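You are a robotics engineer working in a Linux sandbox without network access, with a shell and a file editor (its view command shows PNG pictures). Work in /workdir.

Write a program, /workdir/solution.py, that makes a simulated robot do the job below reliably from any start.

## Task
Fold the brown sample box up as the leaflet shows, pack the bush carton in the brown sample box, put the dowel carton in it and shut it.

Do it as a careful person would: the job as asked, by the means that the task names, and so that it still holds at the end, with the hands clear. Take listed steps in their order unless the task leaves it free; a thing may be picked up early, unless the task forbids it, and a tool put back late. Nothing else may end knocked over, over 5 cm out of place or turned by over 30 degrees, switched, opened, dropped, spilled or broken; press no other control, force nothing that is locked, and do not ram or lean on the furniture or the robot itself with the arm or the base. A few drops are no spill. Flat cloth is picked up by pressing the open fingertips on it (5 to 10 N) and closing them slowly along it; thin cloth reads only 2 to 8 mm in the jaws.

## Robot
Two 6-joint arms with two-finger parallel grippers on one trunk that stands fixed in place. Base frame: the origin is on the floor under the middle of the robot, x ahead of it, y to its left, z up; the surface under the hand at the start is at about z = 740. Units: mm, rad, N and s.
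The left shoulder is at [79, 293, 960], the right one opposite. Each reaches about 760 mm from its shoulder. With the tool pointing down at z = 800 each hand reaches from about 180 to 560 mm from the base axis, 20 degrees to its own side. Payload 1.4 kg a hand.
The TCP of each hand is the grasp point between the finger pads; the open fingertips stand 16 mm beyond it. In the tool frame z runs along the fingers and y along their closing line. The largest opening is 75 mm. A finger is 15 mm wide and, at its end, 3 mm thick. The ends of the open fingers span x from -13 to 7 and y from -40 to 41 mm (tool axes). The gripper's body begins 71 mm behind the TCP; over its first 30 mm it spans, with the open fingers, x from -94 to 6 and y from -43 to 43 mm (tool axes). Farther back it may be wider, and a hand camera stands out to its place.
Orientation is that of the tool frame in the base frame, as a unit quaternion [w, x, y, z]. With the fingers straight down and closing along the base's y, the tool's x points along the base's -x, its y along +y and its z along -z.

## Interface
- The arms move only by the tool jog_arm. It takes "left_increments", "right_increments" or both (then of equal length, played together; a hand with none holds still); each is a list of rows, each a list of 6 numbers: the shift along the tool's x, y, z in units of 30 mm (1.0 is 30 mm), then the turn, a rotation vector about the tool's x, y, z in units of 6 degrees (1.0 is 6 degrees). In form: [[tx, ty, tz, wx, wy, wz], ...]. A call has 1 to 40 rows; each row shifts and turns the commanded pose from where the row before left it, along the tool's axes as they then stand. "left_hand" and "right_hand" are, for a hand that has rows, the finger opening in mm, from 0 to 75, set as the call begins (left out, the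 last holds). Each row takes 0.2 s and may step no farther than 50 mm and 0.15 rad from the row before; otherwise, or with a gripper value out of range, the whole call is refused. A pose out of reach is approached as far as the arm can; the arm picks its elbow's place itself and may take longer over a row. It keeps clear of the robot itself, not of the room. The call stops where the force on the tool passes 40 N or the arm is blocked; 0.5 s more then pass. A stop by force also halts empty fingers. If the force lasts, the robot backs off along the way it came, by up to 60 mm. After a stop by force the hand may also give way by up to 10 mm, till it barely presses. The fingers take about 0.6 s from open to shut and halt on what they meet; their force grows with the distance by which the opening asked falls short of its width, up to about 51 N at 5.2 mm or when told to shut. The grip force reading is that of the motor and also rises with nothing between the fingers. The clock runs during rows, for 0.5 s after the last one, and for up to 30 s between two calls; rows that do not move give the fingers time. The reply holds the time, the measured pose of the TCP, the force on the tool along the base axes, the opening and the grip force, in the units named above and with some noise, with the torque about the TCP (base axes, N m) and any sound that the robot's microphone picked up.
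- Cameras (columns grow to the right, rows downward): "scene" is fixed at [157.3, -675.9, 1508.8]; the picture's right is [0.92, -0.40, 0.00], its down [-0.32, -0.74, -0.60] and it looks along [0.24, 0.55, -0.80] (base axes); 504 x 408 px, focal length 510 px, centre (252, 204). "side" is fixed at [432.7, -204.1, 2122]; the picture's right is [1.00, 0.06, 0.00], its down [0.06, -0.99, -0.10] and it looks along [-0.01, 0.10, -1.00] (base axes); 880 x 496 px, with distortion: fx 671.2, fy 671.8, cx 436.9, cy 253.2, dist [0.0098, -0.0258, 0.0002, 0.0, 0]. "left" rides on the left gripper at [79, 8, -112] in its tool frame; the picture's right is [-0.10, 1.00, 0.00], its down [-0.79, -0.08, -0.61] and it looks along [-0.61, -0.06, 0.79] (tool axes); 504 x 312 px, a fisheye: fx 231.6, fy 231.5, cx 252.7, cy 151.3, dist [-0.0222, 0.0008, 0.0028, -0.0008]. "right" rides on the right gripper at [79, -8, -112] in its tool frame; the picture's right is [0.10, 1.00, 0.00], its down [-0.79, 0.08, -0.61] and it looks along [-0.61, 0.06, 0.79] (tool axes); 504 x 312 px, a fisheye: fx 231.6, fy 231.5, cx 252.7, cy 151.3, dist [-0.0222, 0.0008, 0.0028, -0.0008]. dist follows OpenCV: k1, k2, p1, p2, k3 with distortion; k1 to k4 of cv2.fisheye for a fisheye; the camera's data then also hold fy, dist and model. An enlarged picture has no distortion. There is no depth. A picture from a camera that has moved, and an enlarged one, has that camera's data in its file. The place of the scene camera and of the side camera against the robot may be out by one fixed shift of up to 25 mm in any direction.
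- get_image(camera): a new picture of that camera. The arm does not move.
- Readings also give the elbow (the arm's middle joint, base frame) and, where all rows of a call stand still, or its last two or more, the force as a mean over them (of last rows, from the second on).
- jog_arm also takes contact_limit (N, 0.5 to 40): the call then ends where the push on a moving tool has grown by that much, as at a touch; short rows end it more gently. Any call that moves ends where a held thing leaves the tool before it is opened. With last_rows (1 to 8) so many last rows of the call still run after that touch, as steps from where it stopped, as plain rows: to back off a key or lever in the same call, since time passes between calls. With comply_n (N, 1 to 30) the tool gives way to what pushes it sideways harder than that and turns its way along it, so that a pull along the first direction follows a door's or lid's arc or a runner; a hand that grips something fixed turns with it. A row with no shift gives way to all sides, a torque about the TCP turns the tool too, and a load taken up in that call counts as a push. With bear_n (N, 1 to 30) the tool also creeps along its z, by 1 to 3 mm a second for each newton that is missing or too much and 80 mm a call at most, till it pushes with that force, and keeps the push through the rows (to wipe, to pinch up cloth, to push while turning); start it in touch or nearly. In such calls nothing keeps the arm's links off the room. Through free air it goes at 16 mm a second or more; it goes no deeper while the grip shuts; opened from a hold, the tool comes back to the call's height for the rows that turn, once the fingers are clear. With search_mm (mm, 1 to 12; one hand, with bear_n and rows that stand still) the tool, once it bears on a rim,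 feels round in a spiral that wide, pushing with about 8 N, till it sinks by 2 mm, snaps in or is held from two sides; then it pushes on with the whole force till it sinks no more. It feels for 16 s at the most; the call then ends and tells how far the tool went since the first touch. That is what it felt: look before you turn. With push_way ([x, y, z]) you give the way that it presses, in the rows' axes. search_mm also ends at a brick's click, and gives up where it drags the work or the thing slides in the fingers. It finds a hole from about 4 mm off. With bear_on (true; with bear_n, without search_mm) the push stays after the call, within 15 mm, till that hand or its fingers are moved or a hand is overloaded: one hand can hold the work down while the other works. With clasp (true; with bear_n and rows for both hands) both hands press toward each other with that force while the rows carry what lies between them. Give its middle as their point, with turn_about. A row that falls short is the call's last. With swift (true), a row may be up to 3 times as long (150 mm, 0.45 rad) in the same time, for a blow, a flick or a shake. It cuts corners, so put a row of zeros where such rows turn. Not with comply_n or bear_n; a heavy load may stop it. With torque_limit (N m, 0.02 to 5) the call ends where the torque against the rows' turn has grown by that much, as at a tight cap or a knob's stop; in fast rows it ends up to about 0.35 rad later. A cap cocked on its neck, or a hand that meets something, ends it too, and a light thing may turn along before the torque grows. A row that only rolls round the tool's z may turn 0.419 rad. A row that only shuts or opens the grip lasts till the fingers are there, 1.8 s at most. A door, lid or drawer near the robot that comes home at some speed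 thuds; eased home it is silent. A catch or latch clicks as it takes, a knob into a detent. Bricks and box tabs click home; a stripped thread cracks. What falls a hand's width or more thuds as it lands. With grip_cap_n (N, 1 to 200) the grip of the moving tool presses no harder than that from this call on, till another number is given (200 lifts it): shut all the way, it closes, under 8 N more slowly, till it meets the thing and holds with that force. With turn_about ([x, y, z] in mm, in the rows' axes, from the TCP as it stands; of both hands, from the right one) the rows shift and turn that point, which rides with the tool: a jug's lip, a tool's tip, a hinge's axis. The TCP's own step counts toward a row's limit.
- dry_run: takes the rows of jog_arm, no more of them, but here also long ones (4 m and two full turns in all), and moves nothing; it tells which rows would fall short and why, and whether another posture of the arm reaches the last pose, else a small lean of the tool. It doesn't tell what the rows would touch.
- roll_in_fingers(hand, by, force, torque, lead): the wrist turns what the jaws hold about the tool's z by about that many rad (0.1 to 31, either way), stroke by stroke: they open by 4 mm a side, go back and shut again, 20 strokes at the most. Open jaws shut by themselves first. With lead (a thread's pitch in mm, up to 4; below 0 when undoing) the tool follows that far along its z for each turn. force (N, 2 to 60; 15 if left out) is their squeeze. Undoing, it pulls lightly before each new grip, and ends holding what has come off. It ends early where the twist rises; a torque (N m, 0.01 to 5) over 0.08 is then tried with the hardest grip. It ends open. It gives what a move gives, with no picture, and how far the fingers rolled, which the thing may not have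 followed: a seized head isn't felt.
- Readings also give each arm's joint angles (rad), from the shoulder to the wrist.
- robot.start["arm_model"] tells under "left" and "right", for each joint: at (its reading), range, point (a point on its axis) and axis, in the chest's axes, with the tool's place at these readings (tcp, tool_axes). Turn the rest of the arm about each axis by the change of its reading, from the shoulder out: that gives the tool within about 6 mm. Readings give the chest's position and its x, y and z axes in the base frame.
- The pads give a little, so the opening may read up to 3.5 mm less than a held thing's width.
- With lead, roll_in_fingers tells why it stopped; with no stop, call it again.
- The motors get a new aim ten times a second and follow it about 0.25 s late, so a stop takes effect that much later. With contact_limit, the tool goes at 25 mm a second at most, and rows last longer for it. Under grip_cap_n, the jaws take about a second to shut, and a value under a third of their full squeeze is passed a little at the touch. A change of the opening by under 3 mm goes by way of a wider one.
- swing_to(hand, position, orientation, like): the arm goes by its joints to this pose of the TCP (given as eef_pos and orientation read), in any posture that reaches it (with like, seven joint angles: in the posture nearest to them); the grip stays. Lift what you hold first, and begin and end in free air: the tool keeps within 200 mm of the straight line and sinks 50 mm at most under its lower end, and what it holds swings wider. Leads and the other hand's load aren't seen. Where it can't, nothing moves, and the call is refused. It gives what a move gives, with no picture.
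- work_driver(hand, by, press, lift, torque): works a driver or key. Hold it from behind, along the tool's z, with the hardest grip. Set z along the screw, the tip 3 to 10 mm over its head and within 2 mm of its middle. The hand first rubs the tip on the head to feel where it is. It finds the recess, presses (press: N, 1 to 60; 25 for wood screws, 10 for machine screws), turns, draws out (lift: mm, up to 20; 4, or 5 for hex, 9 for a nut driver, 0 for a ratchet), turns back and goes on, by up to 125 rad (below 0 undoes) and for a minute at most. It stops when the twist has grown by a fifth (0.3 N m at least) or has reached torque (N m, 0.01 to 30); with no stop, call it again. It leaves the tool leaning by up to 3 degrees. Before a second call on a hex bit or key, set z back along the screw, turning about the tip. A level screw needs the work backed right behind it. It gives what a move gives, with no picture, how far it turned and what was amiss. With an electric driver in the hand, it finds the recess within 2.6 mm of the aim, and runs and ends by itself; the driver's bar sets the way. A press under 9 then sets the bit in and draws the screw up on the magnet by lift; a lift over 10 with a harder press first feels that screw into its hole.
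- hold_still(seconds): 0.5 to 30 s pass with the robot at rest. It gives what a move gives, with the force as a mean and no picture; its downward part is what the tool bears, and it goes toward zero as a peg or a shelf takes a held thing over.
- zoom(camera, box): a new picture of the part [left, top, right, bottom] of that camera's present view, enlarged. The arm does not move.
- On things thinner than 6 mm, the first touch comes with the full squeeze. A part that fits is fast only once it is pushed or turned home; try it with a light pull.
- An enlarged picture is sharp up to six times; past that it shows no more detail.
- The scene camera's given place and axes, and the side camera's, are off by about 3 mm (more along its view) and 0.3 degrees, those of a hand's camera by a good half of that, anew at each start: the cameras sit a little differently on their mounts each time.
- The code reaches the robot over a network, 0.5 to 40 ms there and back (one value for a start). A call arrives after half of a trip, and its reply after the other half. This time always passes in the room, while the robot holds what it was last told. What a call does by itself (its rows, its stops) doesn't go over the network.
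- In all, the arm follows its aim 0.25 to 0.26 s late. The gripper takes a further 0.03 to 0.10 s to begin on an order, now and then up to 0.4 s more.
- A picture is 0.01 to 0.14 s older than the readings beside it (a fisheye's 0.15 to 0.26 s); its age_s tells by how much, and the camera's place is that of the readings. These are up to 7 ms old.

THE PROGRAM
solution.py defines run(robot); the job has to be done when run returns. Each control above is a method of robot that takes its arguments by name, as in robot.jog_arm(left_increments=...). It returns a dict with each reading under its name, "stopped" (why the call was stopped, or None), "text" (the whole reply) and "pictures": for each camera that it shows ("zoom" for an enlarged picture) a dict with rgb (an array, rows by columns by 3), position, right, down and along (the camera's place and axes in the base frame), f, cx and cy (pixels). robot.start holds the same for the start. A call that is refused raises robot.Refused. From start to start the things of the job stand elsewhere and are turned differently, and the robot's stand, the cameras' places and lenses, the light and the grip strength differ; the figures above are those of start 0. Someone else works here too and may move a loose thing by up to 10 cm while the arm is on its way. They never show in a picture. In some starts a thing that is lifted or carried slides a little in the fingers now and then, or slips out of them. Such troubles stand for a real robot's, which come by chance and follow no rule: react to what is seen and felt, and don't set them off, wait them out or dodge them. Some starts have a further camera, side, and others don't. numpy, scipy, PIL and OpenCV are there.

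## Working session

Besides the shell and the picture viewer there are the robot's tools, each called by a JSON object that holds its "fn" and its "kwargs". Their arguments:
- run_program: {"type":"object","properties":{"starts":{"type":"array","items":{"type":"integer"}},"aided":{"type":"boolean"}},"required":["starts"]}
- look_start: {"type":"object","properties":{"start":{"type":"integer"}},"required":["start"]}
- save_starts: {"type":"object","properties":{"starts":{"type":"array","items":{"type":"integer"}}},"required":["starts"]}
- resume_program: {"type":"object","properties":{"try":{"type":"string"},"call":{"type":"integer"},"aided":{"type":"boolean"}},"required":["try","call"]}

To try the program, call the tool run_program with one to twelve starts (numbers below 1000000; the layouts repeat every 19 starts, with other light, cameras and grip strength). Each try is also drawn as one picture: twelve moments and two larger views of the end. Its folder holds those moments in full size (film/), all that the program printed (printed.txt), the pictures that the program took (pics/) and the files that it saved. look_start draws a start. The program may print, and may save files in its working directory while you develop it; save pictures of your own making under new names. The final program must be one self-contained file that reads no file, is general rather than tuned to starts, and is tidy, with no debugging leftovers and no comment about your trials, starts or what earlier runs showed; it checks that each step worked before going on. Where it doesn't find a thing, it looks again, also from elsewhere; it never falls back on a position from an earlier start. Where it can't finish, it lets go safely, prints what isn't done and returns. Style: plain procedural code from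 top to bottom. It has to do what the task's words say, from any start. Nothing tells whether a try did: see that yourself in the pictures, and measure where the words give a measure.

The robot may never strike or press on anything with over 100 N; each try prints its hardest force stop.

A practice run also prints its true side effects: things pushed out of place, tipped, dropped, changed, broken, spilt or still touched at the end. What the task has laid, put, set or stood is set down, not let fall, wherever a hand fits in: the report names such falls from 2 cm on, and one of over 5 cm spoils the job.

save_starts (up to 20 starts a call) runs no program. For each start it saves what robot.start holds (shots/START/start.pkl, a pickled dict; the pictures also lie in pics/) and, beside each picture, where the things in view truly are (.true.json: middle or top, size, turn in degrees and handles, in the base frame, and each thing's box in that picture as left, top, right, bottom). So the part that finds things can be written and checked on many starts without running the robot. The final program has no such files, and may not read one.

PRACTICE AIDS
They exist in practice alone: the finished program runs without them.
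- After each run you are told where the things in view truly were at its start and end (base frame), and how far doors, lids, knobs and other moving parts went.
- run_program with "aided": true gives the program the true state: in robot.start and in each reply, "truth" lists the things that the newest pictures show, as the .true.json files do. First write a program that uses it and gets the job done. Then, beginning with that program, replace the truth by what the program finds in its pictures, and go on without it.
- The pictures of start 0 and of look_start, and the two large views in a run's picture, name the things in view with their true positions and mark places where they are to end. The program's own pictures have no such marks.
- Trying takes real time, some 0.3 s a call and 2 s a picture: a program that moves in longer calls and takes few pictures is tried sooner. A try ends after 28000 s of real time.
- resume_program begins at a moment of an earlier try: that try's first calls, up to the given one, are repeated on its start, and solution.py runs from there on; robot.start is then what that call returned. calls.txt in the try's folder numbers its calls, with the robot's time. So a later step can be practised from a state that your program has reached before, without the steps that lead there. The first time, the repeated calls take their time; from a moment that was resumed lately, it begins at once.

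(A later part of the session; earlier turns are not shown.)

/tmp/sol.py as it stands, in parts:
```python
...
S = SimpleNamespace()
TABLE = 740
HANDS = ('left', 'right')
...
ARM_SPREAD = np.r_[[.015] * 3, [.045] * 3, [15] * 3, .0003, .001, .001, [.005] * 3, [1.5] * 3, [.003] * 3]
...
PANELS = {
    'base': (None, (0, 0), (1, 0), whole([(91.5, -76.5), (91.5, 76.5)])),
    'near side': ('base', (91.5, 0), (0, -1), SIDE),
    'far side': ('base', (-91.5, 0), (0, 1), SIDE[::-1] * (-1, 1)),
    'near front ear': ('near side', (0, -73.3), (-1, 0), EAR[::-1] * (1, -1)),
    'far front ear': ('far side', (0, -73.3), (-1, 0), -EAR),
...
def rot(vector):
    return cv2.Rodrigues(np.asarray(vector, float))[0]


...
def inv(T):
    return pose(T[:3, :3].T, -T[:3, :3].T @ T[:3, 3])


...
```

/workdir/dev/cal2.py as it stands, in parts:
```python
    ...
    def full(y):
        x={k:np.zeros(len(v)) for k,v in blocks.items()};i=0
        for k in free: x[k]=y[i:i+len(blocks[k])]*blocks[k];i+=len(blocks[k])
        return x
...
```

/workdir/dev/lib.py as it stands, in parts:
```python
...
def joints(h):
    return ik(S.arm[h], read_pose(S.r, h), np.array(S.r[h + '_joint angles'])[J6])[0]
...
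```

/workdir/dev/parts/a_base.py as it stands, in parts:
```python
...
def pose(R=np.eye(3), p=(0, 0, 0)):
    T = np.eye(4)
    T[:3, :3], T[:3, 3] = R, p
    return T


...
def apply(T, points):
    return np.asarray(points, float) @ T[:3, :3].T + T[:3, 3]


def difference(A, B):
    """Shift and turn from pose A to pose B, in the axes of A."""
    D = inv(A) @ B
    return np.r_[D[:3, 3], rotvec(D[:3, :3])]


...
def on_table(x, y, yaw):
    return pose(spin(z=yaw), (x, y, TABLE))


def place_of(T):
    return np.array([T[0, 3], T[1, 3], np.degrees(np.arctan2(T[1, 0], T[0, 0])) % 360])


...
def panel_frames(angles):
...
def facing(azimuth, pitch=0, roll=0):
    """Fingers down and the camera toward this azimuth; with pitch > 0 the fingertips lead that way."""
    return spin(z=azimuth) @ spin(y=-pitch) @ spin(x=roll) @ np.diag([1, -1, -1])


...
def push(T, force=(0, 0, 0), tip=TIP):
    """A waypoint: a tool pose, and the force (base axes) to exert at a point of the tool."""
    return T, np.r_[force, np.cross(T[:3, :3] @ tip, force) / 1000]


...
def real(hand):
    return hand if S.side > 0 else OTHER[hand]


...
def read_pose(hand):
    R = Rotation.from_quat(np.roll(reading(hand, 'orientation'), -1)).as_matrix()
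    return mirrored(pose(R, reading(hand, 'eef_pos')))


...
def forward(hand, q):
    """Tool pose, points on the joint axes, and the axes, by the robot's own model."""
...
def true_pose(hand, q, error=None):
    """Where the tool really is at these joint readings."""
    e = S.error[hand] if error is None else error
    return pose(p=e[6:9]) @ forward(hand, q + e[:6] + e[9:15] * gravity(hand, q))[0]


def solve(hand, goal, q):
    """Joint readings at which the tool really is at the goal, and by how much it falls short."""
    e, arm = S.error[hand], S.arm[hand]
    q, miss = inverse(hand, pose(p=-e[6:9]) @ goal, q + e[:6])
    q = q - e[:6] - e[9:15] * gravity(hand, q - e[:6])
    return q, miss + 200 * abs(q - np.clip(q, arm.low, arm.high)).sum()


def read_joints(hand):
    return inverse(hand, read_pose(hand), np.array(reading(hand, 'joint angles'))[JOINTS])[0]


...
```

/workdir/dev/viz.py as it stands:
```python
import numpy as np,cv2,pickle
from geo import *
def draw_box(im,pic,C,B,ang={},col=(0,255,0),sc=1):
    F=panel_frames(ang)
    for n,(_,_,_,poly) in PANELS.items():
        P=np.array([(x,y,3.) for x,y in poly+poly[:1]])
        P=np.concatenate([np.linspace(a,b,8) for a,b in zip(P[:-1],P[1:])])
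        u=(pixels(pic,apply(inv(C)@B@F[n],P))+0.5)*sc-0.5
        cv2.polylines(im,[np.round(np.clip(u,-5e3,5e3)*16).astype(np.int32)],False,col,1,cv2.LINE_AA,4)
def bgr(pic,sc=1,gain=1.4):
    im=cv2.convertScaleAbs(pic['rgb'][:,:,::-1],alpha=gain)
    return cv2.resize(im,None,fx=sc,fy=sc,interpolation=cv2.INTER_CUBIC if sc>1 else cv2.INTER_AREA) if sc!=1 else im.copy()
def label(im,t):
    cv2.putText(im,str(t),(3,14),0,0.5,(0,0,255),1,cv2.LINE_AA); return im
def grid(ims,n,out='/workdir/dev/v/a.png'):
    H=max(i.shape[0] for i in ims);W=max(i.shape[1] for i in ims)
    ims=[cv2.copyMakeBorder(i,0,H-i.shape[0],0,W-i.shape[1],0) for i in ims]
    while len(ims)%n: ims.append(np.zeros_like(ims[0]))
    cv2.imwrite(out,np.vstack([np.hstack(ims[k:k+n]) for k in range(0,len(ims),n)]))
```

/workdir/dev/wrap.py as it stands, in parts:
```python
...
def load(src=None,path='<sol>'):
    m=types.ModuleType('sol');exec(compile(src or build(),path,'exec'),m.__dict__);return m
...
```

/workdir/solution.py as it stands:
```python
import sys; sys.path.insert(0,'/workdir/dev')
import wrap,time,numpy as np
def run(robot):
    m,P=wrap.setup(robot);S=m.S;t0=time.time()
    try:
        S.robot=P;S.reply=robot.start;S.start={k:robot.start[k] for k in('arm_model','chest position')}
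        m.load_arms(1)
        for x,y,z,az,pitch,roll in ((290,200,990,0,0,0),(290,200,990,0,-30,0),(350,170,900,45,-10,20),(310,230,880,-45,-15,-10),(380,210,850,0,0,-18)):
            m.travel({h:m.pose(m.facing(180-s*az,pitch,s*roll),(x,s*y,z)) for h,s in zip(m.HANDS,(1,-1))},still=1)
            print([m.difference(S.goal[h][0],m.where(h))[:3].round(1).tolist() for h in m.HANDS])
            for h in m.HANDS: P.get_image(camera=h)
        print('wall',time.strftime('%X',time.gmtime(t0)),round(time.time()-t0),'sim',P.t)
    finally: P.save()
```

{"fn": "run_program", "kwargs": {"starts": [0,1,2,5,7,15], "aided": true}}

```text
start 0: the program ran to its end; ended at 12 s after 15 calls; force stops 0; side effects: none; picture: runs/062_start0/film.png
truly, at the start (base frame, mm): brown sample box middle [389.0, -144.0, 741.0], turned -175.0 degrees; bush carton middle [468.0, 199.0, 748.0], turned 18.0 degrees; brown sample box inside top [389.0, -146.0, 743.0], turned -175.0 degrees; dowel carton middle [366.0, 298.0, 748.0], turned -1.0 degrees; brown sample box inner wall middle [376.0, 21.0, 741.0], turned to -0.0 degrees (shut 90.0, open 0.0); brown sample box wall top middle [378.0, -10.0, 741.0], turned to -0.0 degrees (shut 90.0, open 0.0); brown sample box right side middle [270.0, -154.0, 741.0], turned to -0.0 degrees (shut 90.0, open 0.0); brown sample box right front ear middle [262.0, -52.0, 741.0], turned to -0.0 degrees (shut 90.0, open 0.0); brown sample box front wall middle [381.0, -40.0, 741.0], turned to -0.0 degrees (shut 90.0, open 0.0); brown sample box right back ear middle [279.0, -256.0, 741.0], turned to 0.0 degrees (shut 90.0, open 0.0); brown sample box left front ear middle [499.0, -32.0, 741.0], turned to -0.0 degrees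 (shut 90.0, open 0.0); brown sample box back wall middle [398.0, -248.0, 741.0], turned to -0.0 degrees (shut 90.0, open 0.0); brown sample box left side middle [508.0, -135.0, 741.0], turned to -0.0 degrees (shut 90.0, open 0.0); brown sample box right lid wing middle [298.0, -359.0, 741.0], turned to 0.0 degrees (shut 90.0, open 0.0); brown sample box lid middle [406.0, -347.0, 741.0], turned to 0.0 degrees (shut 90.0, open 0.0); brown sample box left back ear middle [516.0, -237.0, 741.0], turned to 0.0 degrees (shut 90.0, open 0.0)
truly, at the end (base frame, mm): brown sample box middle [389.0, -144.0, 741.0], turned -175.0 degrees; bush carton middle [468.0, 199.0, 748.0], turned 18.0 degrees; brown sample box inside top [389.0, -146.0, 743.0], turned -175.0 degrees; dowel carton middle [366.0, 298.0, 748.0], turned -1.0 degrees; brown sample box back wall middle [398.0, -248.0, 741.0], turned to -0.0 degrees (shut 90.0, open 0.0); brown sample box right back ear middle [279.0, -256.0, 741.0], turned to 0.0 degrees (shut 90.0, open 0.0); brown sample box right side middle [270.0, -154.0, 741.0], turned to -0.0 degrees (shut 90.0, open 0.0); brown sample box lid middle [406.0, -347.0, 741.0], turned to 0.0 degrees (shut 90.0, open 0.0); brown sample box left back ear middle [516.0, -237.0, 741.0], turned to 0.0 degrees (shut 90.0, open 0.0); brown sample box left side middle [508.0, -135.0, 741.0], turned to -0.0 degrees (shut 90.0, open 0.0); brown sample box right lid wing middle [298.0, -359.0, 741.0], turned to 0.0 degrees (shut 90.0, open 0.0); brown sample box front wall middle [381.0, -40.0, 741.0], turned to -0.0 degrees (shut 90.0, open 0.0); brown sample box left lid wing middle [514.0, -341.0, 741.0], turned to 0.0 degrees (shut 90.0, open 0.0); brown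 sample box inner wall middle [376.0, 21.0, 741.0], turned to -0.0 degrees (shut 90.0, open 0.0); brown sample box right front ear middle [262.0, -52.0, 741.0], turned to -0.0 degrees (shut 90.0, open 0.0); brown sample box wall top middle [378.0, -10.0, 741.0], turned to -0.0 degrees (shut 90.0, open 0.0)
truly, parts that move: brown sample box inner wall turns from 90 (shut) to 0 (open) degrees: -0 at the start, -0 to -0 on the way, -0 at the end; brown sample box wall top turns from 90 (shut) to 0 (open) degrees: -0 at the start, -0 to -0 on the way, -0 at the end; brown sample box right side turns from 90 (shut) to 0 (open) degrees: -0 at the start, -0 to -0 on the way, -0 at the end; brown sample box right front ear turns from 90 (shut) to 0 (open) degrees: -0 at the start, -0 to -0 on the way, -0 at the end; brown sample box front wall turns from 90 (shut) to 0 (open) degrees: -0 at the start, -0 to -0 on the way, -0 at the end; brown sample box right back ear turns from 90 (shut) to 0 (open) degrees: 0 at the start, 0 to 0 on the way, 0 at the end; brown sample box left front ear turns from 90 (shut) to 0 (open) degrees: -0 at the start, -0 to -0 on the way, -0 at the end; brown sample box back wall turns from 90 (shut) to 0 (open) degrees: -0 at the start, -0 to -0 on the way, -0 at the end
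[[-0.7, -1.8, 0.1], [-0.2, 0.4, -0.3]]
[[-0.2, 0.7, -0.6], [0.2, 0.1, -0.2]]
[[2.1, -0.7, 0.5], [0.2, 0.0, -0.2]]
[[0.6, 0.4, 0.1], [0.8, -0.5, 0.5]]
[[-0.4, 2.0, -0.2], [-0.1, -0.8, 0.1]]
wall 04:29:02 19 sim 11.7

start 1: the program ran to its end; ended at 13 s after 15 calls; force stops 0; side effects: none; picture: runs/062_start1/film.png
truly, at the start (base frame, mm): brown sample box middle [443.0, -338.0, 741.0], turned 164.0 degrees; bush carton middle [623.0, 146.0, 748.0], turned -106.0 degrees; brown sample box inside top [443.0, -340.0, 743.0], turned 164.0 degrees; dowel carton middle [435.0, 76.0, 748.0], turned -172.0 degrees; brown sample box right lid wing middle [282.0, -506.0, 741.0], turned to 0.0 degrees (shut 90.0, open 0.0); brown sample box right back ear middle [300.0, -403.0, 741.0], turned to 0.0 degrees (shut 90.0, open 0.0); brown sample box lid middle [387.0, -533.0, 741.0], turned to 0.0 degrees (shut 90.0, open 0.0); brown sample box lid flap middle [360.0, -624.0, 741.0], turned to 0.0 degrees (shut 90.0, open 0.0); brown sample box back wall middle [414.0, -438.0, 741.0], turned to -0.0 degrees (shut 90.0, open 0.0); brown sample box right side middle [329.0, -305.0, 741.0], turned to -0.0 degrees (shut 90.0, open 0.0); brown sample box left lid wing middle [489.0, -566.0, 741.0], turned to 0.0 degrees (shut 90.0, open 0.0); brown sample box left back ear middle [529.0, -470.0, 741.0], turned to 0.0 degrees (shut 90.0, open 0.0); brown sample box right front ear middle [357.0, -206.0, 741.0], turned to -0.0 degrees (shut 90.0, open 0.0); brown sample box left side middle [558.0, -371.0, 741.0], turned to -0.0 degrees (shut 90.0, open 0.0)
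truly, at the end (base frame, mm): brown sample box middle [443.0, -338.0, 741.0], turned 164.0 degrees; bush carton middle [623.0, 146.0, 748.0], turned -106.0 degrees; brown sample box inside top [443.0, -340.0, 743.0], turned 164.0 degrees; dowel carton middle [435.0, 76.0, 748.0], turned -172.0 degrees; brown sample box right front ear middle [357.0, -206.0, 741.0], turned to -0.0 degrees (shut 90.0, open 0.0); brown sample box front wall middle [472.0, -238.0, 741.0], turned to -0.0 degrees (shut 90.0, open 0.0); brown sample box wall top middle [481.0, -208.0, 741.0], turned to -0.0 degrees (shut 90.0, open 0.0); brown sample box right side middle [329.0, -305.0, 741.0], turned to -0.0 degrees (shut 90.0, open 0.0); brown sample box inner wall middle [489.0, -179.0, 741.0], turned to -0.0 degrees (shut 90.0, open 0.0); brown sample box right back ear middle [300.0, -403.0, 741.0], turned to 0.0 degrees (shut 90.0, open 0.0); brown sample box left front ear middle [586.0, -272.0, 741.0], turned to -0.0 degrees (shut 90.0, open 0.0); brown sample box back wall middle [414.0, -438.0, 741.0], turned to -0.0 degrees (shut 90.0, open 0.0); brown sample box left side middle [558.0, -371.0, 741.0], turned to -0.0 degrees (shut 90.0, open 0.0); brown sample box left back ear middle [529.0, -470.0, 741.0], turned to 0.0 degrees (shut 90.0, open 0.0); box leaflet middle [718.0, -229.0, 873.0], turned -94.0 degrees; brown sample box right lid wing middle [282.0, -506.0, 741.0], turned to 0.0 degrees (shut 90.0, open 0.0)
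truly, parts that move: brown sample box right lid wing turns from 90 (shut) to 0 (open) degrees: 0 at the start, 0 to 0 on the way, 0 at the end; brown sample box right back ear turns from 90 (shut) to 0 (open) degrees: 0 at the start, 0 to 0 on the way, 0 at the end; brown sample box lid turns from 90 (shut) to 0 (open) degrees: 0 at the start, 0 to 0 on the way, 0 at the end; brown sample box lid flap turns from 90 (shut) to 0 (open) degrees: 0 at the start, 0 to 0 on the way, 0 at the end; brown sample box back wall turns from 90 (shut) to 0 (open) degrees: -0 at the start, -0 to -0 on the way, -0 at the end; brown sample box right side turns from 90 (shut) to 0 (open) degrees: -0 at the start, -0 to -0 on the way, -0 at the end; brown sample box left lid wing turns from 90 (shut) to 0 (open) degrees: 0 at the start, 0 to 0 on the way, 0 at the end; brown sample box left back ear turns from 90 (shut) to 0 (open) degrees: 0 at the start, 0 to 0 on the way, 0 at the end
[[-1.2, -1.0, -0.8], [0.5, 1.1, -0.9]]
[[-0.2, 0.8, -1.3], [-0.8, -0.3, 0.1]]
[[0.1, 0.4, 0.2], [1.9, 1.7, -0.3]]
[[-0.2, -0.9, 0.4], [-0.0, 1.2, 0.9]]
[[0.5, 0.7, -1.2], [-0.2, -1.2, -0.5]]
wall 04:29:23 14 sim 13.2

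start 2: the program ran to its end; ended at 13 s after 15 calls; force stops 0; side effects: none; picture: runs/062_start2/film.png
truly, at the start (base frame, mm): brown sample box middle [294.0, -165.0, 741.0], turned -157.0 degrees; bush carton middle [613.0, 251.0, 748.0], turned -139.0 degrees; brown sample box inside top [294.0, -167.0, 743.0], turned -157.0 degrees; dowel carton middle [513.0, 175.0, 748.0], turned 87.0 degrees; brown sample box front wall middle [253.0, -69.0, 741.0], turned to -0.0 degrees (shut 90.0, open 0.0); brown sample box back wall middle [334.0, -261.0, 741.0], turned to -0.0 degrees (shut 90.0, open 0.0); brown sample box right side middle [184.0, -211.0, 741.0], turned to -0.0 degrees (shut 90.0, open 0.0); brown sample box wall top middle [241.0, -40.0, 741.0], turned to -0.0 degrees (shut 90.0, open 0.0); brown sample box left side middle [404.0, -119.0, 741.0], turned to -0.0 degrees (shut 90.0, open 0.0); brown sample box right front ear middle [144.0, -116.0, 741.0], turned to -0.0 degrees (shut 90.0, open 0.0); brown sample box left front ear middle [364.0, -25.0, 741.0], turned to -0.0 degrees (shut 90.0, open 0.0); brown sample box inner wall middle [230.0, -12.0, 741.0], turned to -0.0 degrees (shut 90.0, open 0.0); brown sample box right back ear middle [223.0, -306.0, 741.0], turned to 0.0 degrees (shut 90.0, open 0.0); brown sample box left back ear middle [443.0, -214.0, 741.0], turned to 0.0 degrees (shut 90.0, open 0.0); brown sample box lid middle [372.0, -353.0, 741.0], turned to 0.0 degrees (shut 90.0, open 0.0); brown sample box right lid wing middle [274.0, -397.0, 741.0], turned to 0.0 degrees (shut 90.0, open 0.0)
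truly, at the end (base frame, mm): brown sample box middle [294.0, -165.0, 741.0], turned -157.0 degrees; bush carton middle [613.0, 251.0, 748.0], turned -139.0 degrees; brown sample box inside top [294.0, -167.0, 743.0], turned -157.0 degrees; dowel carton middle [513.0, 175.0, 748.0], turned 87.0 degrees; brown sample box left back ear middle [443.0, -214.0, 741.0], turned to 0.0 degrees (shut 90.0, open 0.0); brown sample box back wall middle [334.0, -261.0, 741.0], turned to -0.0 degrees (shut 90.0, open 0.0); brown sample box left side middle [404.0, -119.0, 741.0], turned to -0.0 degrees (shut 90.0, open 0.0); brown sample box left lid wing middle [473.0, -314.0, 741.0], turned to 0.0 degrees (shut 90.0, open 0.0); brown sample box lid middle [372.0, -353.0, 741.0], turned to 0.0 degrees (shut 90.0, open 0.0); brown sample box left front ear middle [364.0, -25.0, 741.0], turned to -0.0 degrees (shut 90.0, open 0.0); brown sample box front wall middle [253.0, -69.0, 741.0], turned to -0.0 degrees (shut 90.0, open 0.0); brown sample box right back ear middle [223.0, -306.0, 741.0], turned to 0.0 degrees (shut 90.0, open 0.0); brown sample box right side middle [184.0, -211.0, 741.0], turned to -0.0 degrees (shut 90.0, open 0.0); brown sample box wall top middle [241.0, -40.0, 741.0], turned to -0.0 degrees (shut 90.0, open 0.0); brown sample box right lid wing middle [274.0, -397.0, 741.0], turned to 0.0 degrees (shut 90.0, open 0.0); box leaflet middle [636.0, -214.0, 873.0], turned -98.0 degrees
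truly, parts that move: brown sample box front wall turns from 90 (shut) to 0 (open) degrees: -0 at the start, -0 to -0 on the way, -0 at the end; brown sample box back wall turns from 90 (shut) to 0 (open) degrees: -0 at the start, -0 to -0 on the way, -0 at the end; brown sample box right side turns from 90 (shut) to 0 (open) degrees: -0 at the start, -0 to -0 on the way, -0 at the end; brown sample box wall top turns from 90 (shut) to 0 (open) degrees: -0 at the start, -0 to -0 on the way, -0 at the end; brown sample box left side turns from 90 (shut) to 0 (open) degrees: -0 at the start, -0 to -0 on the way, -0 at the end; brown sample box right front ear turns from 90 (shut) to 0 (open) degrees: -0 at the start, -0 to -0 on the way, -0 at the end; brown sample box left front ear turns from 90 (shut) to 0 (open) degrees: -0 at the start, -0 to -0 on the way, -0 at the end; brown sample box inner wall turns from 90 (shut) to 0 (open) degrees: -0 at the start, -0 to -0 on the way, -0 at the end
[[0.0, 1.2, -2.0], [-3.3, 1.4, 0.6]]
[[-0.4, 1.4, -0.2], [-1.5, 1.7, -0.8]]
[[0.1, -2.3, -1.5], [-0.5, 0.5, -0.8]]
[[-0.1, 1.1, 0.1], [-0.3, 1.3, 0.7]]
[[0.4, 2.2, -0.0], [-0.8, -1.6, -0.1]]
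wall 04:29:24 15 sim 12.5

start 5: the program ran to its end; ended at 12 s after 15 calls; force stops 0; side effects: none; picture: runs/062_start5/film.png
truly, at the start (base frame, mm): brown sample box middle [363.0, -188.0, 741.0], turned 159.0 degrees; bush carton middle [588.0, 42.0, 748.0], turned -2.0 degrees; brown sample box inside top [362.0, -189.0, 743.0], turned 159.0 degrees; dowel carton middle [428.0, -23.0, 751.0], turned -98.0 degrees; brown sample box back wall middle [326.0, -285.0, 741.0], turned to -0.0 degrees (shut 90.0, open 0.0); brown sample box right side middle [251.0, -146.0, 741.0], turned to -0.0 degrees (shut 90.0, open 0.0); brown sample box right back ear middle [215.0, -242.0, 741.0], turned to 0.0 degrees (shut 90.0, open 0.0); brown sample box left side middle [474.0, -230.0, 741.0], turned to 0.0 degrees (shut 90.0, open 0.0); brown sample box left back ear middle [438.0, -326.0, 741.0], turned to 0.0 degrees (shut 90.0, open 0.0); brown sample box front wall middle [399.0, -90.0, 741.0], turned to -0.0 degrees (shut 90.0, open 0.0); brown sample box lid middle [291.0, -378.0, 741.0], turned to 0.0 degrees (shut 90.0, open 0.0); brown sample box right front ear middle [287.0, -50.0, 741.0], turned to -0.0 degrees (shut 90.0, open 0.0); brown sample box right lid wing middle [189.0, -343.0, 741.0], turned to 0.0 degrees (shut 90.0, open 0.0); brown sample box wall top middle [410.0, -61.0, 741.0], turned to -0.0 degrees (shut 90.0, open 0.0); brown sample box left front ear middle [510.0, -134.0, 741.0], turned to -0.0 degrees (shut 90.0, open 0.0); brown sample box left lid wing middle [391.0, -419.0, 741.0], turned to 0.0 degrees (shut 90.0, open 0.0)
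truly, at the end (base frame, mm): brown sample box middle [363.0, -188.0, 741.0], turned 159.0 degrees; bush carton middle [588.0, 42.0, 748.0], turned -2.0 degrees; brown sample box inside top [362.0, -189.0, 743.0], turned 159.0 degrees; dowel carton middle [428.0, -23.0, 751.0], turned -98.0 degrees; brown sample box back wall middle [326.0, -285.0, 741.0], turned to -0.0 degrees (shut 90.0, open 0.0); brown sample box left side middle [474.0, -230.0, 741.0], turned to 0.0 degrees (shut 90.0, open 0.0); brown sample box left back ear middle [438.0, -326.0, 741.0], turned to 0.0 degrees (shut 90.0, open 0.0); brown sample box front wall middle [399.0, -90.0, 741.0], turned to -0.0 degrees (shut 90.0, open 0.0); brown sample box right side middle [251.0, -146.0, 741.0], turned to -0.0 degrees (shut 90.0, open 0.0); brown sample box left front ear middle [510.0, -134.0, 741.0], turned to -0.0 degrees (shut 90.0, open 0.0); brown sample box wall top middle [410.0, -61.0, 741.0], turned to -0.0 degrees (shut 90.0, open 0.0); brown sample box right back ear middle [215.0, -242.0, 741.0], turned to 0.0 degrees (shut 90.0, open 0.0); brown sample box inner wall middle [421.0, -33.0, 741.0], turned to -0.0 degrees (shut 90.0, open 0.0); brown sample box lid middle [291.0, -378.0, 741.0], turned to 0.0 degrees (shut 90.0, open 0.0); brown sample box right front ear middle [287.0, -50.0, 741.0], turned to -0.0 degrees (shut 90.0, open 0.0); brown sample box left lid wing middle [391.0, -419.0, 741.0], turned to 0.0 degrees (shut 90.0, open 0.0)
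truly, parts that move: brown sample box back wall turns from 90 (shut) to 0 (open) degrees: -0 at the start, -0 to -0 on the way, -0 at the end; brown sample box right side turns from 90 (shut) to 0 (open) degrees: -0 at the start, -0 to -0 on the way, -0 at the end; brown sample box right back ear turns from 90 (shut) to 0 (open) degrees: 0 at the start, 0 to 0 on the way, 0 at the end; brown sample box left side turns from 90 (shut) to 0 (open) degrees: 0 at the start, 0 to 0 on the way, 0 at the end; brown sample box left back ear turns from 90 (shut) to 0 (open) degrees: 0 at the start, 0 to 0 on the way, 0 at the end; brown sample box front wall turns from 90 (shut) to 0 (open) degrees: -0 at the start, -0 to -0 on the way, -0 at the end; brown sample box lid turns from 90 (shut) to 0 (open) degrees: 0 at the start, 0 to 0 on the way, 0 at the end; brown sample box right front ear turns from 90 (shut) to 0 (open) degrees: -0 at the start, -0 to -0 on the way, -0 at the end
[[-0.4, -0.2, 0.7], [-0.4, -0.6, 1.5]]
[[-0.3, -0.3, -0.2], [-0.0, 0.7, 0.1]]
[[1.1, -0.3, 0.2], [0.4, 1.1, 1.6]]
[[0.5, 0.7, 1.2], [0.1, 0.4, -0.4]]
[[-1.5, 1.8, -0.4], [-0.8, -0.2, -0.0]]
wall 04:28:51 19 sim 12.2

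start 7: the program ran to its end; ended at 12 s after 15 calls; force stops 0; side effects: none; picture: runs/062_start7/film.png
truly, at the start (base frame, mm): brown sample box middle [374.0, -312.0, 741.0], turned -167.0 degrees; bush carton middle [687.0, 46.0, 748.0], turned 159.0 degrees; brown sample box inside top [375.0, -314.0, 743.0], turned -167.0 degrees; dowel carton middle [431.0, 225.0, 748.0], turned 137.0 degrees; brown sample box front wall middle [351.0, -211.0, 741.0], turned to -0.0 degrees (shut 90.0, open 0.0); brown sample box wall top middle [344.0, -181.0, 741.0], turned to -0.0 degrees (shut 90.0, open 0.0); brown sample box right front ear middle [235.0, -239.0, 741.0], turned to -0.0 degrees (shut 90.0, open 0.0); brown sample box inner wall middle [337.0, -151.0, 741.0], turned to -0.0 degrees (shut 90.0, open 0.0); brown sample box right side middle [258.0, -339.0, 741.0], turned to -0.0 degrees (shut 90.0, open 0.0); brown sample box left front ear middle [467.0, -186.0, 741.0], turned to -0.0 degrees (shut 90.0, open 0.0); brown sample box left side middle [490.0, -286.0, 741.0], turned to -0.0 degrees (shut 90.0, open 0.0); brown sample box back wall middle [398.0, -414.0, 741.0], turned to -0.0 degrees (shut 90.0, open 0.0); brown sample box right back ear middle [282.0, -439.0, 741.0], turned to 0.0 degrees (shut 90.0, open 0.0); brown sample box left back ear middle [513.0, -385.0, 741.0], turned to 0.0 degrees (shut 90.0, open 0.0); box leaflet middle [666.0, -266.0, 873.0], turned -85.0 degrees; brown sample box lid middle [420.0, -510.0, 741.0], turned to 0.0 degrees (shut 90.0, open 0.0)
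truly, at the end (base frame, mm): brown sample box middle [374.0, -312.0, 741.0], turned -167.0 degrees; bush carton middle [687.0, 46.0, 748.0], turned 159.0 degrees; brown sample box inside top [375.0, -314.0, 743.0], turned -167.0 degrees; dowel carton middle [431.0, 225.0, 748.0], turned 137.0 degrees; brown sample box front wall middle [351.0, -211.0, 741.0], turned to -0.0 degrees (shut 90.0, open 0.0); brown sample box wall top middle [344.0, -181.0, 741.0], turned to -0.0 degrees (shut 90.0, open 0.0); brown sample box inner wall middle [337.0, -151.0, 741.0], turned to -0.0 degrees (shut 90.0, open 0.0); brown sample box left front ear middle [467.0, -186.0, 741.0], turned to -0.0 degrees (shut 90.0, open 0.0); brown sample box left side middle [490.0, -286.0, 741.0], turned to -0.0 degrees (shut 90.0, open 0.0); brown sample box right front ear middle [235.0, -239.0, 741.0], turned to -0.0 degrees (shut 90.0, open 0.0); brown sample box right side middle [258.0, -339.0, 741.0], turned to -0.0 degrees (shut 90.0, open 0.0); brown sample box back wall middle [398.0, -414.0, 741.0], turned to -0.0 degrees (shut 90.0, open 0.0); brown sample box left back ear middle [513.0, -385.0, 741.0], turned to 0.0 degrees (shut 90.0, open 0.0); brown sample box right back ear middle [282.0, -439.0, 741.0], turned to 0.0 degrees (shut 90.0, open 0.0); box leaflet middle [666.0, -266.0, 873.0], turned -85.0 degrees; brown sample box lid middle [420.0, -510.0, 741.0], turned to 0.0 degrees (shut 90.0, open 0.0)
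truly, parts that move: brown sample box front wall turns from 90 (shut) to 0 (open) degrees: -0 at the start, -0 to -0 on the way, -0 at the end; brown sample box wall top turns from 90 (shut) to 0 (open) degrees: -0 at the start, -0 to -0 on the way, -0 at the end; brown sample box right front ear turns from 90 (shut) to 0 (open) degrees: -0 at the start, -0 to -0 on the way, -0 at the end; brown sample box inner wall turns from 90 (shut) to 0 (open) degrees: -0 at the start, -0 to -0 on the way, -0 at the end; brown sample box right side turns from 90 (shut) to 0 (open) degrees: -0 at the start, -0 to -0 on the way, -0 at the end; brown sample box left front ear turns from 90 (shut) to 0 (open) degrees: -0 at the start, -0 to -0 on the way, -0 at the end; brown sample box left side turns from 90 (shut) to 0 (open) degrees: -0 at the start, -0 to -0 on the way, -0 at the end; brown sample box back wall turns from 90 (shut) to 0 (open) degrees: -0 at the start, -0 to -0 on the way, -0 at the end
[[-0.3, -0.3, 2.1], [-0.5, -0.3, 0.3]]
[[0.6, 0.2, -0.2], [-0.5, 0.8, -0.5]]
[[0.1, -0.7, -0.2], [0.3, 1.1, 0.2]]
[[0.7, 1.0, 0.2], [-0.9, 1.1, 0.4]]
[[0.4, 2.2, -0.2], [0.8, -1.2, -0.2]]
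wall 04:29:02 19 sim 12.2

start 15: the program ran to its end; ended at 13 s after 15 calls; force stops 0; side effects: none; picture: runs/062_start15/film.png
truly, at the start (base frame, mm): brown sample box middle [425.0, -182.0, 741.0], turned -12.0 degrees; bush carton middle [401.0, 164.0, 748.0], turned 53.0 degrees; brown sample box inside top [425.0, -181.0, 743.0], turned -12.0 degrees; dowel carton middle [608.0, 138.0, 748.0], turned -26.0 degrees; brown sample box left side middle [308.0, -158.0, 741.0], turned to -0.0 degrees (shut 90.0, open 0.0); brown sample box left front ear middle [287.0, -258.0, 741.0], turned to -0.0 degrees (shut 90.0, open 0.0); brown sample box left back ear middle [330.0, -57.0, 741.0], turned to 0.0 degrees (shut 90.0, open 0.0); brown sample box front wall middle [403.0, -284.0, 741.0], turned to -0.0 degrees (shut 90.0, open 0.0); brown sample box wall top middle [397.0, -314.0, 741.0], turned to -0.0 degrees (shut 90.0, open 0.0); brown sample box back wall middle [446.0, -80.0, 741.0], turned to -0.0 degrees (shut 90.0, open 0.0); brown sample box inner wall middle [391.0, -344.0, 741.0], turned to -0.0 degrees (shut 90.0, open 0.0); brown sample box left lid wing middle [362.0, 42.0, 741.0], turned to 0.0 degrees (shut 90.0, open 0.0); brown sample box right side middle [541.0, -207.0, 741.0], turned to -0.0 degrees (shut 90.0, open 0.0); brown sample box lid middle [467.0, 17.0, 741.0], turned to 0.0 degrees (shut 90.0, open 0.0); brown sample box right front ear middle [520.0, -307.0, 741.0], turned to -0.0 degrees (shut 90.0, open 0.0); brown sample box right back ear middle [562.0, -107.0, 741.0], turned to 0.0 degrees (shut 90.0, open 0.0)
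truly, at the end (base frame, mm): brown sample box middle [425.0, -182.0, 741.0], turned -12.0 degrees; bush carton middle [401.0, 164.0, 748.0], turned 53.0 degrees; brown sample box inside top [425.0, -181.0, 743.0], turned -12.0 degrees; dowel carton middle [608.0, 138.0, 748.0], turned -26.0 degrees; brown sample box front wall middle [403.0, -284.0, 741.0], turned to -0.0 degrees (shut 90.0, open 0.0); brown sample box left side middle [308.0, -158.0, 741.0], turned to -0.0 degrees (shut 90.0, open 0.0); brown sample box wall top middle [397.0, -314.0, 741.0], turned to -0.0 degrees (shut 90.0, open 0.0); brown sample box left front ear middle [287.0, -258.0, 741.0], turned to -0.0 degrees (shut 90.0, open 0.0); brown sample box inner wall middle [391.0, -344.0, 741.0], turned to -0.0 degrees (shut 90.0, open 0.0); brown sample box lid flap middle [486.0, 109.0, 741.0], turned to 0.0 degrees (shut 90.0, open 0.0); brown sample box back wall middle [446.0, -80.0, 741.0], turned to -0.0 degrees (shut 90.0, open 0.0); brown sample box right side middle [541.0, -207.0, 741.0], turned to -0.0 degrees (shut 90.0, open 0.0); brown sample box left back ear middle [330.0, -57.0, 741.0], turned to 0.0 degrees (shut 90.0, open 0.0); brown sample box left lid wing middle [362.0, 42.0, 741.0], turned to 0.0 degrees (shut 90.0, open 0.0); brown sample box right front ear middle [520.0, -307.0, 741.0], turned to -0.0 degrees (shut 90.0, open 0.0); brown sample box right back ear middle [562.0, -107.0, 741.0], turned to 0.0 degrees (shut 90.0, open 0.0)
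truly, parts that move: brown sample box left side turns from 90 (shut) to 0 (open) degrees: -0 at the start, -0 to -0 on the way, -0 at the end; brown sample box left front ear turns from 90 (shut) to 0 (open) degrees: -0 at the start, -0 to -0 on the way, -0 at the end; brown sample box left back ear turns from 90 (shut) to 0 (open) degrees: 0 at the start, 0 to 0 on the way, 0 at the end; brown sample box front wall turns from 90 (shut) to 0 (open) degrees: -0 at the start, -0 to -0 on the way, -0 at the end; brown sample box wall top turns from 90 (shut) to 0 (open) degrees: -0 at the start, -0 to -0 on the way, -0 at the end; brown sample box back wall turns from 90 (shut) to 0 (open) degrees: -0 at the start, -0 to -0 on the way, -0 at the end; brown sample box inner wall turns from 90 (shut) to 0 (open) degrees: -0 at the start, -0 to -0 on the way, -0 at the end; brown sample box left lid wing turns from 90 (shut) to 0 (open) degrees: 0 at the start, 0 to 0 on the way, 0 at the end
[[-1.3, -1.6, 1.1], [-0.4, 0.7, 0.0]]
[[-0.3, -0.3, -0.4], [-0.5, 0.4, -0.3]]
[[1.5, -1.1, 0.2], [1.2, 0.4, -0.1]]
[[0.3, 0.0, 0.3], [-0.0, -0.2, 0.5]]
[[-0.3, 1.7, -0.7], [0.2, -1.0, -0.5]]
wall 04:28:55 19 sim 12.8
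```

```bash
cd /workdir; ls -d runs/* | tail -6
```

```text
runs/062_start0
runs/062_start1
runs/062_start15
runs/062_start2
runs/062_start5
runs/062_start7
```

```bash
cd /workdir/dev
cat > sh.py <<'E'
import sys,glob,pickle,cv2,numpy as np
from viz import grid,label,bgr
def D(run): return pickle.load(open(glob.glob(f'/workdir/runs/{run}')[0]+'/dev.pkl','rb'))
def img(e,sc=1): return label(bgr(e['pic'],sc,170/max(np.percentile(e['pic']['rgb'],90),60)),f"{e['n']} {e['cam']} {e['stack'][-3:-1]}")
if __name__=='__main__':
    L=[]
    for r in sys.argv[1].split(','): L+=eval('D(r)["pics"]['+(sys.argv[4] if len(sys.argv)>4 else ':')+']')
    grid([img(e,float(sys.argv[3])) for e in L],int(sys.argv[2]))
E
python3 sh.py 062_start1,062_start5 4 0.75
```

```text
(no output)
```

View /workdir/dev/v/a.png

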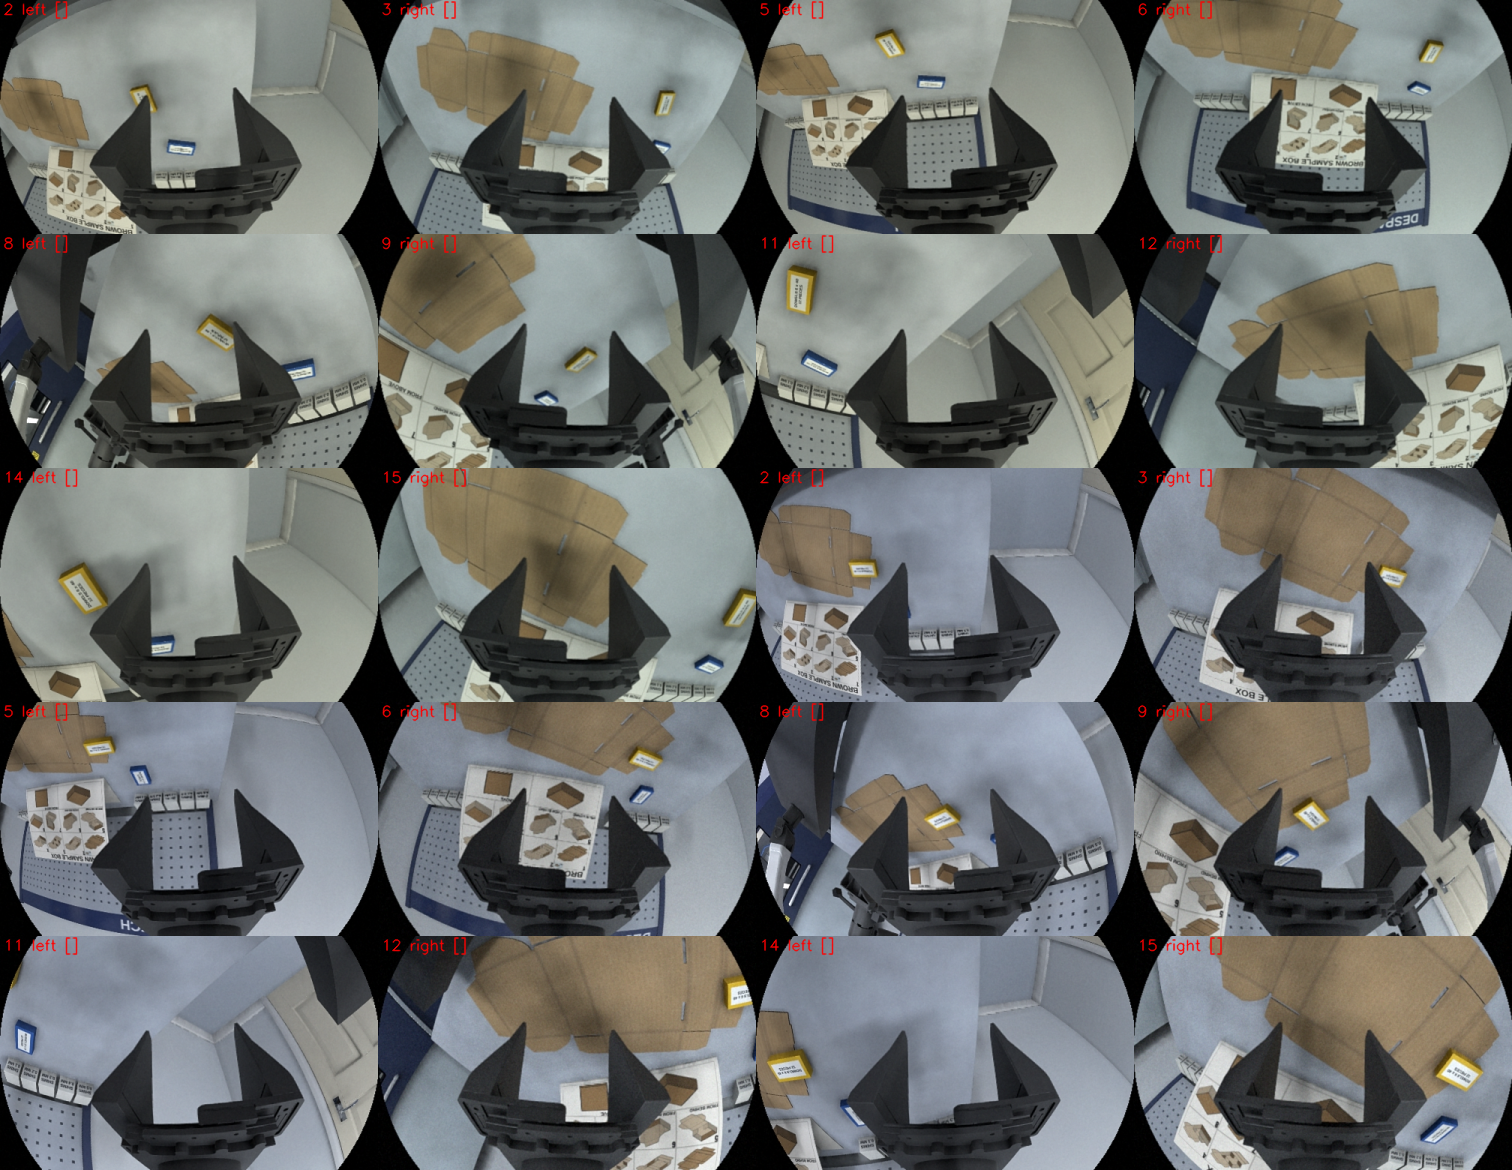

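```bash
cd /workdir/dev; cat > parts/b_vision.py <<'E'
# ---------------------------------------------------------------- seeing

def snap(hand):
    """A picture of the hand's camera. tint is 0 for grey, 0.5 for card, 1.2 for yellow, -0.8 for blue."""
    lens = S.robot.get_image(camera=real(hand))['pictures'][real(hand)]
    rgb = cv2.GaussianBlur(lens['rgb'].astype('f4'), (0, 0), 0.7) + 6
    tint, light = np.log(rgb[..., 0] / rgb[..., 2]), rgb.mean(-1)
    tint -= S.grey.setdefault(real(hand), np.median(tint[light > np.median(light)]))
    bright = light > 0.5 * np.percentile(light, 85)
    card = (abs(tint - 0.52) < 0.27).astype('f4') - (bright & (tint < 0.2))
    u, _, vt = np.linalg.svd(np.array([lens['right'], lens['down'], lens['along']]).T)
    mount = inv(read_pose(hand)) @ np.diag([1, S.side, 1, 1]) @ pose(u @ vt, lens['position'])
    return SimpleNamespace(hand=hand, lens=lens, tint=tint, card=card, mount=mount, joints=read_joints(hand))


def eye(view, error=None):
    e = S.error[view.hand] if error is None else error
    return true_pose(view.hand, view.joints, e) @ view.mount @ pose(rot(e[18:]), e[15:18])


def pixels(view, points):
    """Where points, given in the camera's frame, lie in its fisheye picture."""
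    lens = view.lens
    r = np.hypot(points[..., 0], points[..., 1]) + 1e-9
    t = np.arctan2(r, points[..., 2])
    scale = t * np.polyval([*lens['dist'][::-1], 1], np.minimum(t * t, 2.5)) / r
    return points[..., :2] * scale[..., None] * (lens['f'], lens['fy']) + (lens['cx'] - 0.5, lens['cy'] - 0.5)


def sample(image, places):
    return cv2.remap(image, places.astype('f4'), None, cv2.INTER_LINEAR)


def onto_table(camera, points):
    """Where the rays from the camera through these points meet the table."""
    c = camera[:3, 3]
    return c[:2] + (points[..., :2] - c[:2]) * (c[2] - TABLE) / np.maximum(c[2] - points[..., 2:], 5)


def plan_view(view, image, centre, size, cell):
    """The picture as it falls on a square of the table; rows run along y."""
    ticks = (np.arange(size) - size // 2) * cell
    x, y = np.meshgrid(centre[0] + ticks, centre[1] + ticks)
    return sample(image, pixels(view, apply(inv(eye(view)), np.stack([x, y, np.full(x.shape, TABLE)], -1))))


def rim(name):
    """Points along a panel's outline, in the middle of the card, and the outward direction at each."""
    points, outward = [], []
    outline = PANELS[name][3]
    for a, b in zip(outline, np.roll(outline, -1, 0)):
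        n = int(np.ceil(np.linalg.norm(b - a) / 5))
        points += [(*p, 1.5) for p in np.linspace(a, b, n, endpoint=False)]
        outward += [(0, 0, 0)] + [np.r_[b[1] - a[1], a[0] - b[0], 0] / np.linalg.norm(b - a)] * (n - 1)
    return np.array(points), np.array(outward)


RIMS = {name: rim(name) for name in PANELS}


def silhouette(project, angles, shape):
    """The box drawn with a function that takes points of the box frame to pixels."""
    mask = np.zeros(shape, 'f4')
    frames = panel_frames(angles)
    for name, (points, _) in RIMS.items():
        for face in project(apply(frames[name], points + [[(0, 0, -1.5)], [(0, 0, 1.5)]])):
            cv2.fillPoly(mask, [np.round(np.clip(face, -2000, 2000) * 8).astype('i4')], 1, shift=3)
    return mask


def drawn(view, M, angles):
    """The silhouette in the picture, M being the box's pose in the camera's frame."""
    return silhouette(lambda p: pixels(view, apply(M, p)), angles, view.card.shape)


def agreement(view, M, angles):
    """The share of the box's silhouette that is card in the picture, less the share that is not."""
    inside = view.card[drawn(view, M, angles) > 0]
    return inside.sum() / (abs(inside).sum() + 200)


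def search(view, place, angles, shift, turns):
    """The best match of the box's silhouette within this shift and these turns of a place."""
    cell, half, reach = 5, 75, int(shift / 5)
    seen = plan_view(view, view.card, place, 2 * (half + reach) + 1, cell)
    camera, found = eye(view), []
    for turn in turns:
        box = on_table(place[0], place[1], place[2] + turn)
        mask = silhouette(lambda p: (onto_table(camera, apply(box, p)) - place[:2]) / cell + half, angles,
                          (2 * half + 1,) * 2)
        scores = cv2.matchTemplate(seen, 2 * mask - cv2.dilate(mask, np.ones((11, 11))), cv2.TM_CCORR)
        _, score, _, spot = cv2.minMaxLoc(scores)
        found.append((score, *(place[:2] + (np.array(spot) - reach) * cell), place[2] + turn))
    return np.array(max(found)[1:])


def find_edges(view, M, angles, reach):
    """For each panel: points of its outline, where the picture shows them, and the edge's normal there."""
    mask, frames, edges = drawn(view, M, angles), panel_frames(angles), {}
    steps = np.arange(-reach - 3, reach + 3.01, 0.5)
    for name, (points, outward) in RIMS.items():
        def place(p):
            return pixels(view, apply(M @ frames[name], p))
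        middle = place(points)
        normal = (place(points + np.cross(outward, (0, 0, 1))) - middle)[:, ::-1] * (1, -1)
        normal *= np.sign(((place(points + outward) - middle) * normal).sum(1, keepdims=True))
        normal /= np.linalg.norm(normal, axis=1, keepdims=True) + 1e-9
        face = np.sign(((place(points + (0, 0, 1)) - middle) * normal).sum(1, keepdims=True))
        points = points + face * (0, 0, 1.5)
        line = place(points)[:, None] + normal[:, None] * steps[:, None]
        tint, card, model = (sample(image, line) for image in (view.tint, view.card, mask))
        drop = (tint[:, 3:-9] - tint[:, 9:-3]) * ((card[:, :-12] > 0.5) & (card[:, 12:] < -0.5))
        weight = (drop * np.exp(-(steps[6:-6] / reach) ** 2 / 2))
        weight = drop ** 2 * (abs(np.arange(drop.shape[1]) - weight.argmax(1)[:, None]) <= 2)
        offset = weight @ steps[6:-6] / (weight.sum(1) + 1e-9)
        free = (model[:, (steps >= 2) & (steps <= 5)].max(1) < 0.5) & outward.any(1)
        good = free & (drop.max(1) > 0.2) & (abs(offset) < reach - 0.5)
        if good.any():
            edges[name] = points[good], (place(points) + normal * offset[:, None])[good], normal[good]
    return edges


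def fit_edges(view, model, spread, reaches):
    """Fit the unknowns of model(x) -> (box in the camera's frame, angles) to the edges in the picture."""
    x = np.zeros(len(spread))
    for reach in reaches:
        edges = find_edges(view, *model(x * spread), reach)

        def misses(x):
            M, angles = model(x * spread)
            frames = panel_frames(angles)
            return np.concatenate([((pixels(view, apply(M @ frames[name], p)) - seen) * normal).sum(1)
                                   for name, (p, seen, normal) in edges.items()] + [x])
        fit = least_squares(misses, x, loss='soft_l1', f_scale=reach / 8, max_nfev=8)
        x = fit.x
    count = (abs(fit.fun[:-len(x)]) < 1).sum()
    covariance = np.linalg.inv(fit.jac.T @ fit.jac + np.eye(len(x))) * np.outer(spread, spread)
    return x * spread, covariance, count


def sighting(view, place):
    """The camera's pose in the flat blank's frame, its weights, and the number of edge points that fit."""
    rough = inv(on_table(*place)) @ eye(view)

    def model(x):
        return inv(rough @ pose(rot(x[3:]), x[:3])), {}
    x, covariance, count = fit_edges(view, model, np.array([25, 25, 25, 0.07, 0.07, 0.07]), (16, 10, 6, 3, 3))
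    covariance += np.diag([0.4] * 3 + [0.002] * 3) ** 2
    return inv(model(x)[0]), np.linalg.cholesky(np.linalg.inv(covariance)).T, count


def calibrate(sets):
    """Fit both arms' errors to sets of sightings, each set with the blank in one place. Returns the last place."""
    middle = {hand: solve(hand, pose(facing(180), (350, y, 800)), S.joints[hand])[0]
              for hand, y in zip(HANDS, (200, -200))}

    def unpack(x):
        return (dict(zip(HANDS, x[:42].reshape(2, 21) * ARM_SPREAD)),
                x[42:].reshape(-1, 3) * (10, 10, 2) + [place for place, _ in sets])

    def misses(x):
        errors, places = unpack(x)
        parts = [x[:42], x[42:] / 5]
        for hand, q in middle.items():
            parts.append((true_pose(hand, q, errors[hand]) - forward(hand, q)[0])[:3, 3] / 6)
        for place, (_, sightings) in zip(places, sets):
            parts += [weights @ difference(on_table(*place) @ camera, eye(view, errors[view.hand]))
                      for view, camera, weights in sightings]
        return np.concatenate(parts)
    fit = least_squares(misses, np.zeros(42 + 3 * len(sets)), loss='soft_l1', f_scale=2, max_nfev=8)
    S.error, places = unpack(fit.x)
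    for hand in HANDS:
        S.goal[hand] = push(true_pose(hand, S.joints[hand]))
    return places[-1]
E
cat > off.py <<'E'
"""offline: rebuild views from a logged run"""
import wrap,pickle,glob,numpy as np,copy,time,cv2
from viz import grid,label,bgr
m=wrap.load();S=m.S
def D(run): return pickle.load(open(glob.glob(f'/workdir/runs/{run}')[0]+'/dev.pkl','rb'))
class R:
    def __init__(s,e): s.e=e
    def get_image(s,camera): return {'pictures':{camera:s.e['pic']}}
def rec(d,n): return [l for l in d['log'] if l['n']==n][0]
def state(d,n):
    vars(S).update(copy.deepcopy(d['hist'][n]));S.reply=[l for l in d['log'] if l['n']<=n+1][-1]['r']
def view(d,e,fresh=True):
    if fresh: state(d,e['n']-1)
    S.reply=rec(d,e['n'])['r'];S.robot=R(e)
    return m.snap(m.real(e['cam']))
def overlay(v,M,ang,sc=1,tag=''):
    im=bgr(v.lens,sc,170/max(np.percentile(v.lens['rgb'],90),60));F=m.panel_frames(ang)
    for n,(p,_) in m.RIMS.items():
        u=(m.pixels(v,m.apply(M@F[n],p+(0,0,1.5)))+.5)*sc-.5
        cv2.polylines(im,[np.round(np.clip(u,-3e3,3e3)*16).astype('i4')],True,(0,255,0),1,cv2.LINE_AA,4)
    return label(im,tag)
E
cat > t1.py <<'E'
from off import *
TP=np.load('true_poses.npy');ims=[]
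for i in (0,1,2,5,7,15):
    d=D(f'062_start{i}');state(d,1);S.grey={};t=time.time()
    V=[view(d,e,False) for e in d['pics']]
    print('start',i,TP[i,:2].round(),round(np.degrees(TP[i,2])%360),'grey',[round(float(np.median(v.tint[(v.card<0)])),2) for v in V],'card',[round(float(np.median(v.tint[(v.card>0)])),2) for v in V[:4]],round(time.time()-t,2))
    t=time.time();c=[]
    for v in V[:2]:
        for base in (0,180):
            p=m.search(v,np.array([400,0,base]),{},450,range(-90,90,5));t1=time.time()-t
            C,W,n=m.sighting(v,p);c.append((n,m.agreement(v,m.inv(C),{}).round(2),m.place_of(m.eye(v)@m.inv(C)).round(),p))
    print('  ',[(a,b,c_.tolist()) for a,b,c_,_ in c],round(time.time()-t,2))
    p=max(c,key=lambda x:x[0])[3];t=time.time();sg=[];o=[]
    for v in V:
        C,W,n=m.sighting(v,m.search(v,p,{},70,(-6,0,6)));a=m.agreement(v,m.inv(C),{});o.append((int(n),round(float(a),2)))
        if n>50 and a>.85: sg.append((v,C,W))
        if i in(1,5) and v.hand=='left': ims.append(overlay(v,m.inv(C),{},.75,str(o[-1])))
    print('  ',o,round(time.time()-t,2));t=time.time()
    pl=m.calibrate([(p,sg)]);print('  ',pl.round(1),round(time.time()-t,2),[(S.error[h][:9]*np.r_[[57.3]*6,1,1,1]).round(1).tolist() for h in m.HANDS])
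    print('  ',np.array([np.linalg.norm(W@m.difference(m.on_table(*pl)@C,m.eye(v))) for v,C,W in sg]).round(1))
grid(ims,5)
E
python3 t1.py
```

```text
Traceback (most recent call last):
  File "/workdir/dev/t1.py", line 5, in <module>
    V=[view(d,e,False) for e in d['pics']]
       ~~~~^^^^^^^^^^^
  File "/workdir/dev/off.py", line 15, in view
    return m.snap(m.real(e['cam']))
           ~~~~~~^^^^^^^^^^^^^^^^^^
KeyError: 'left_orientation'
```

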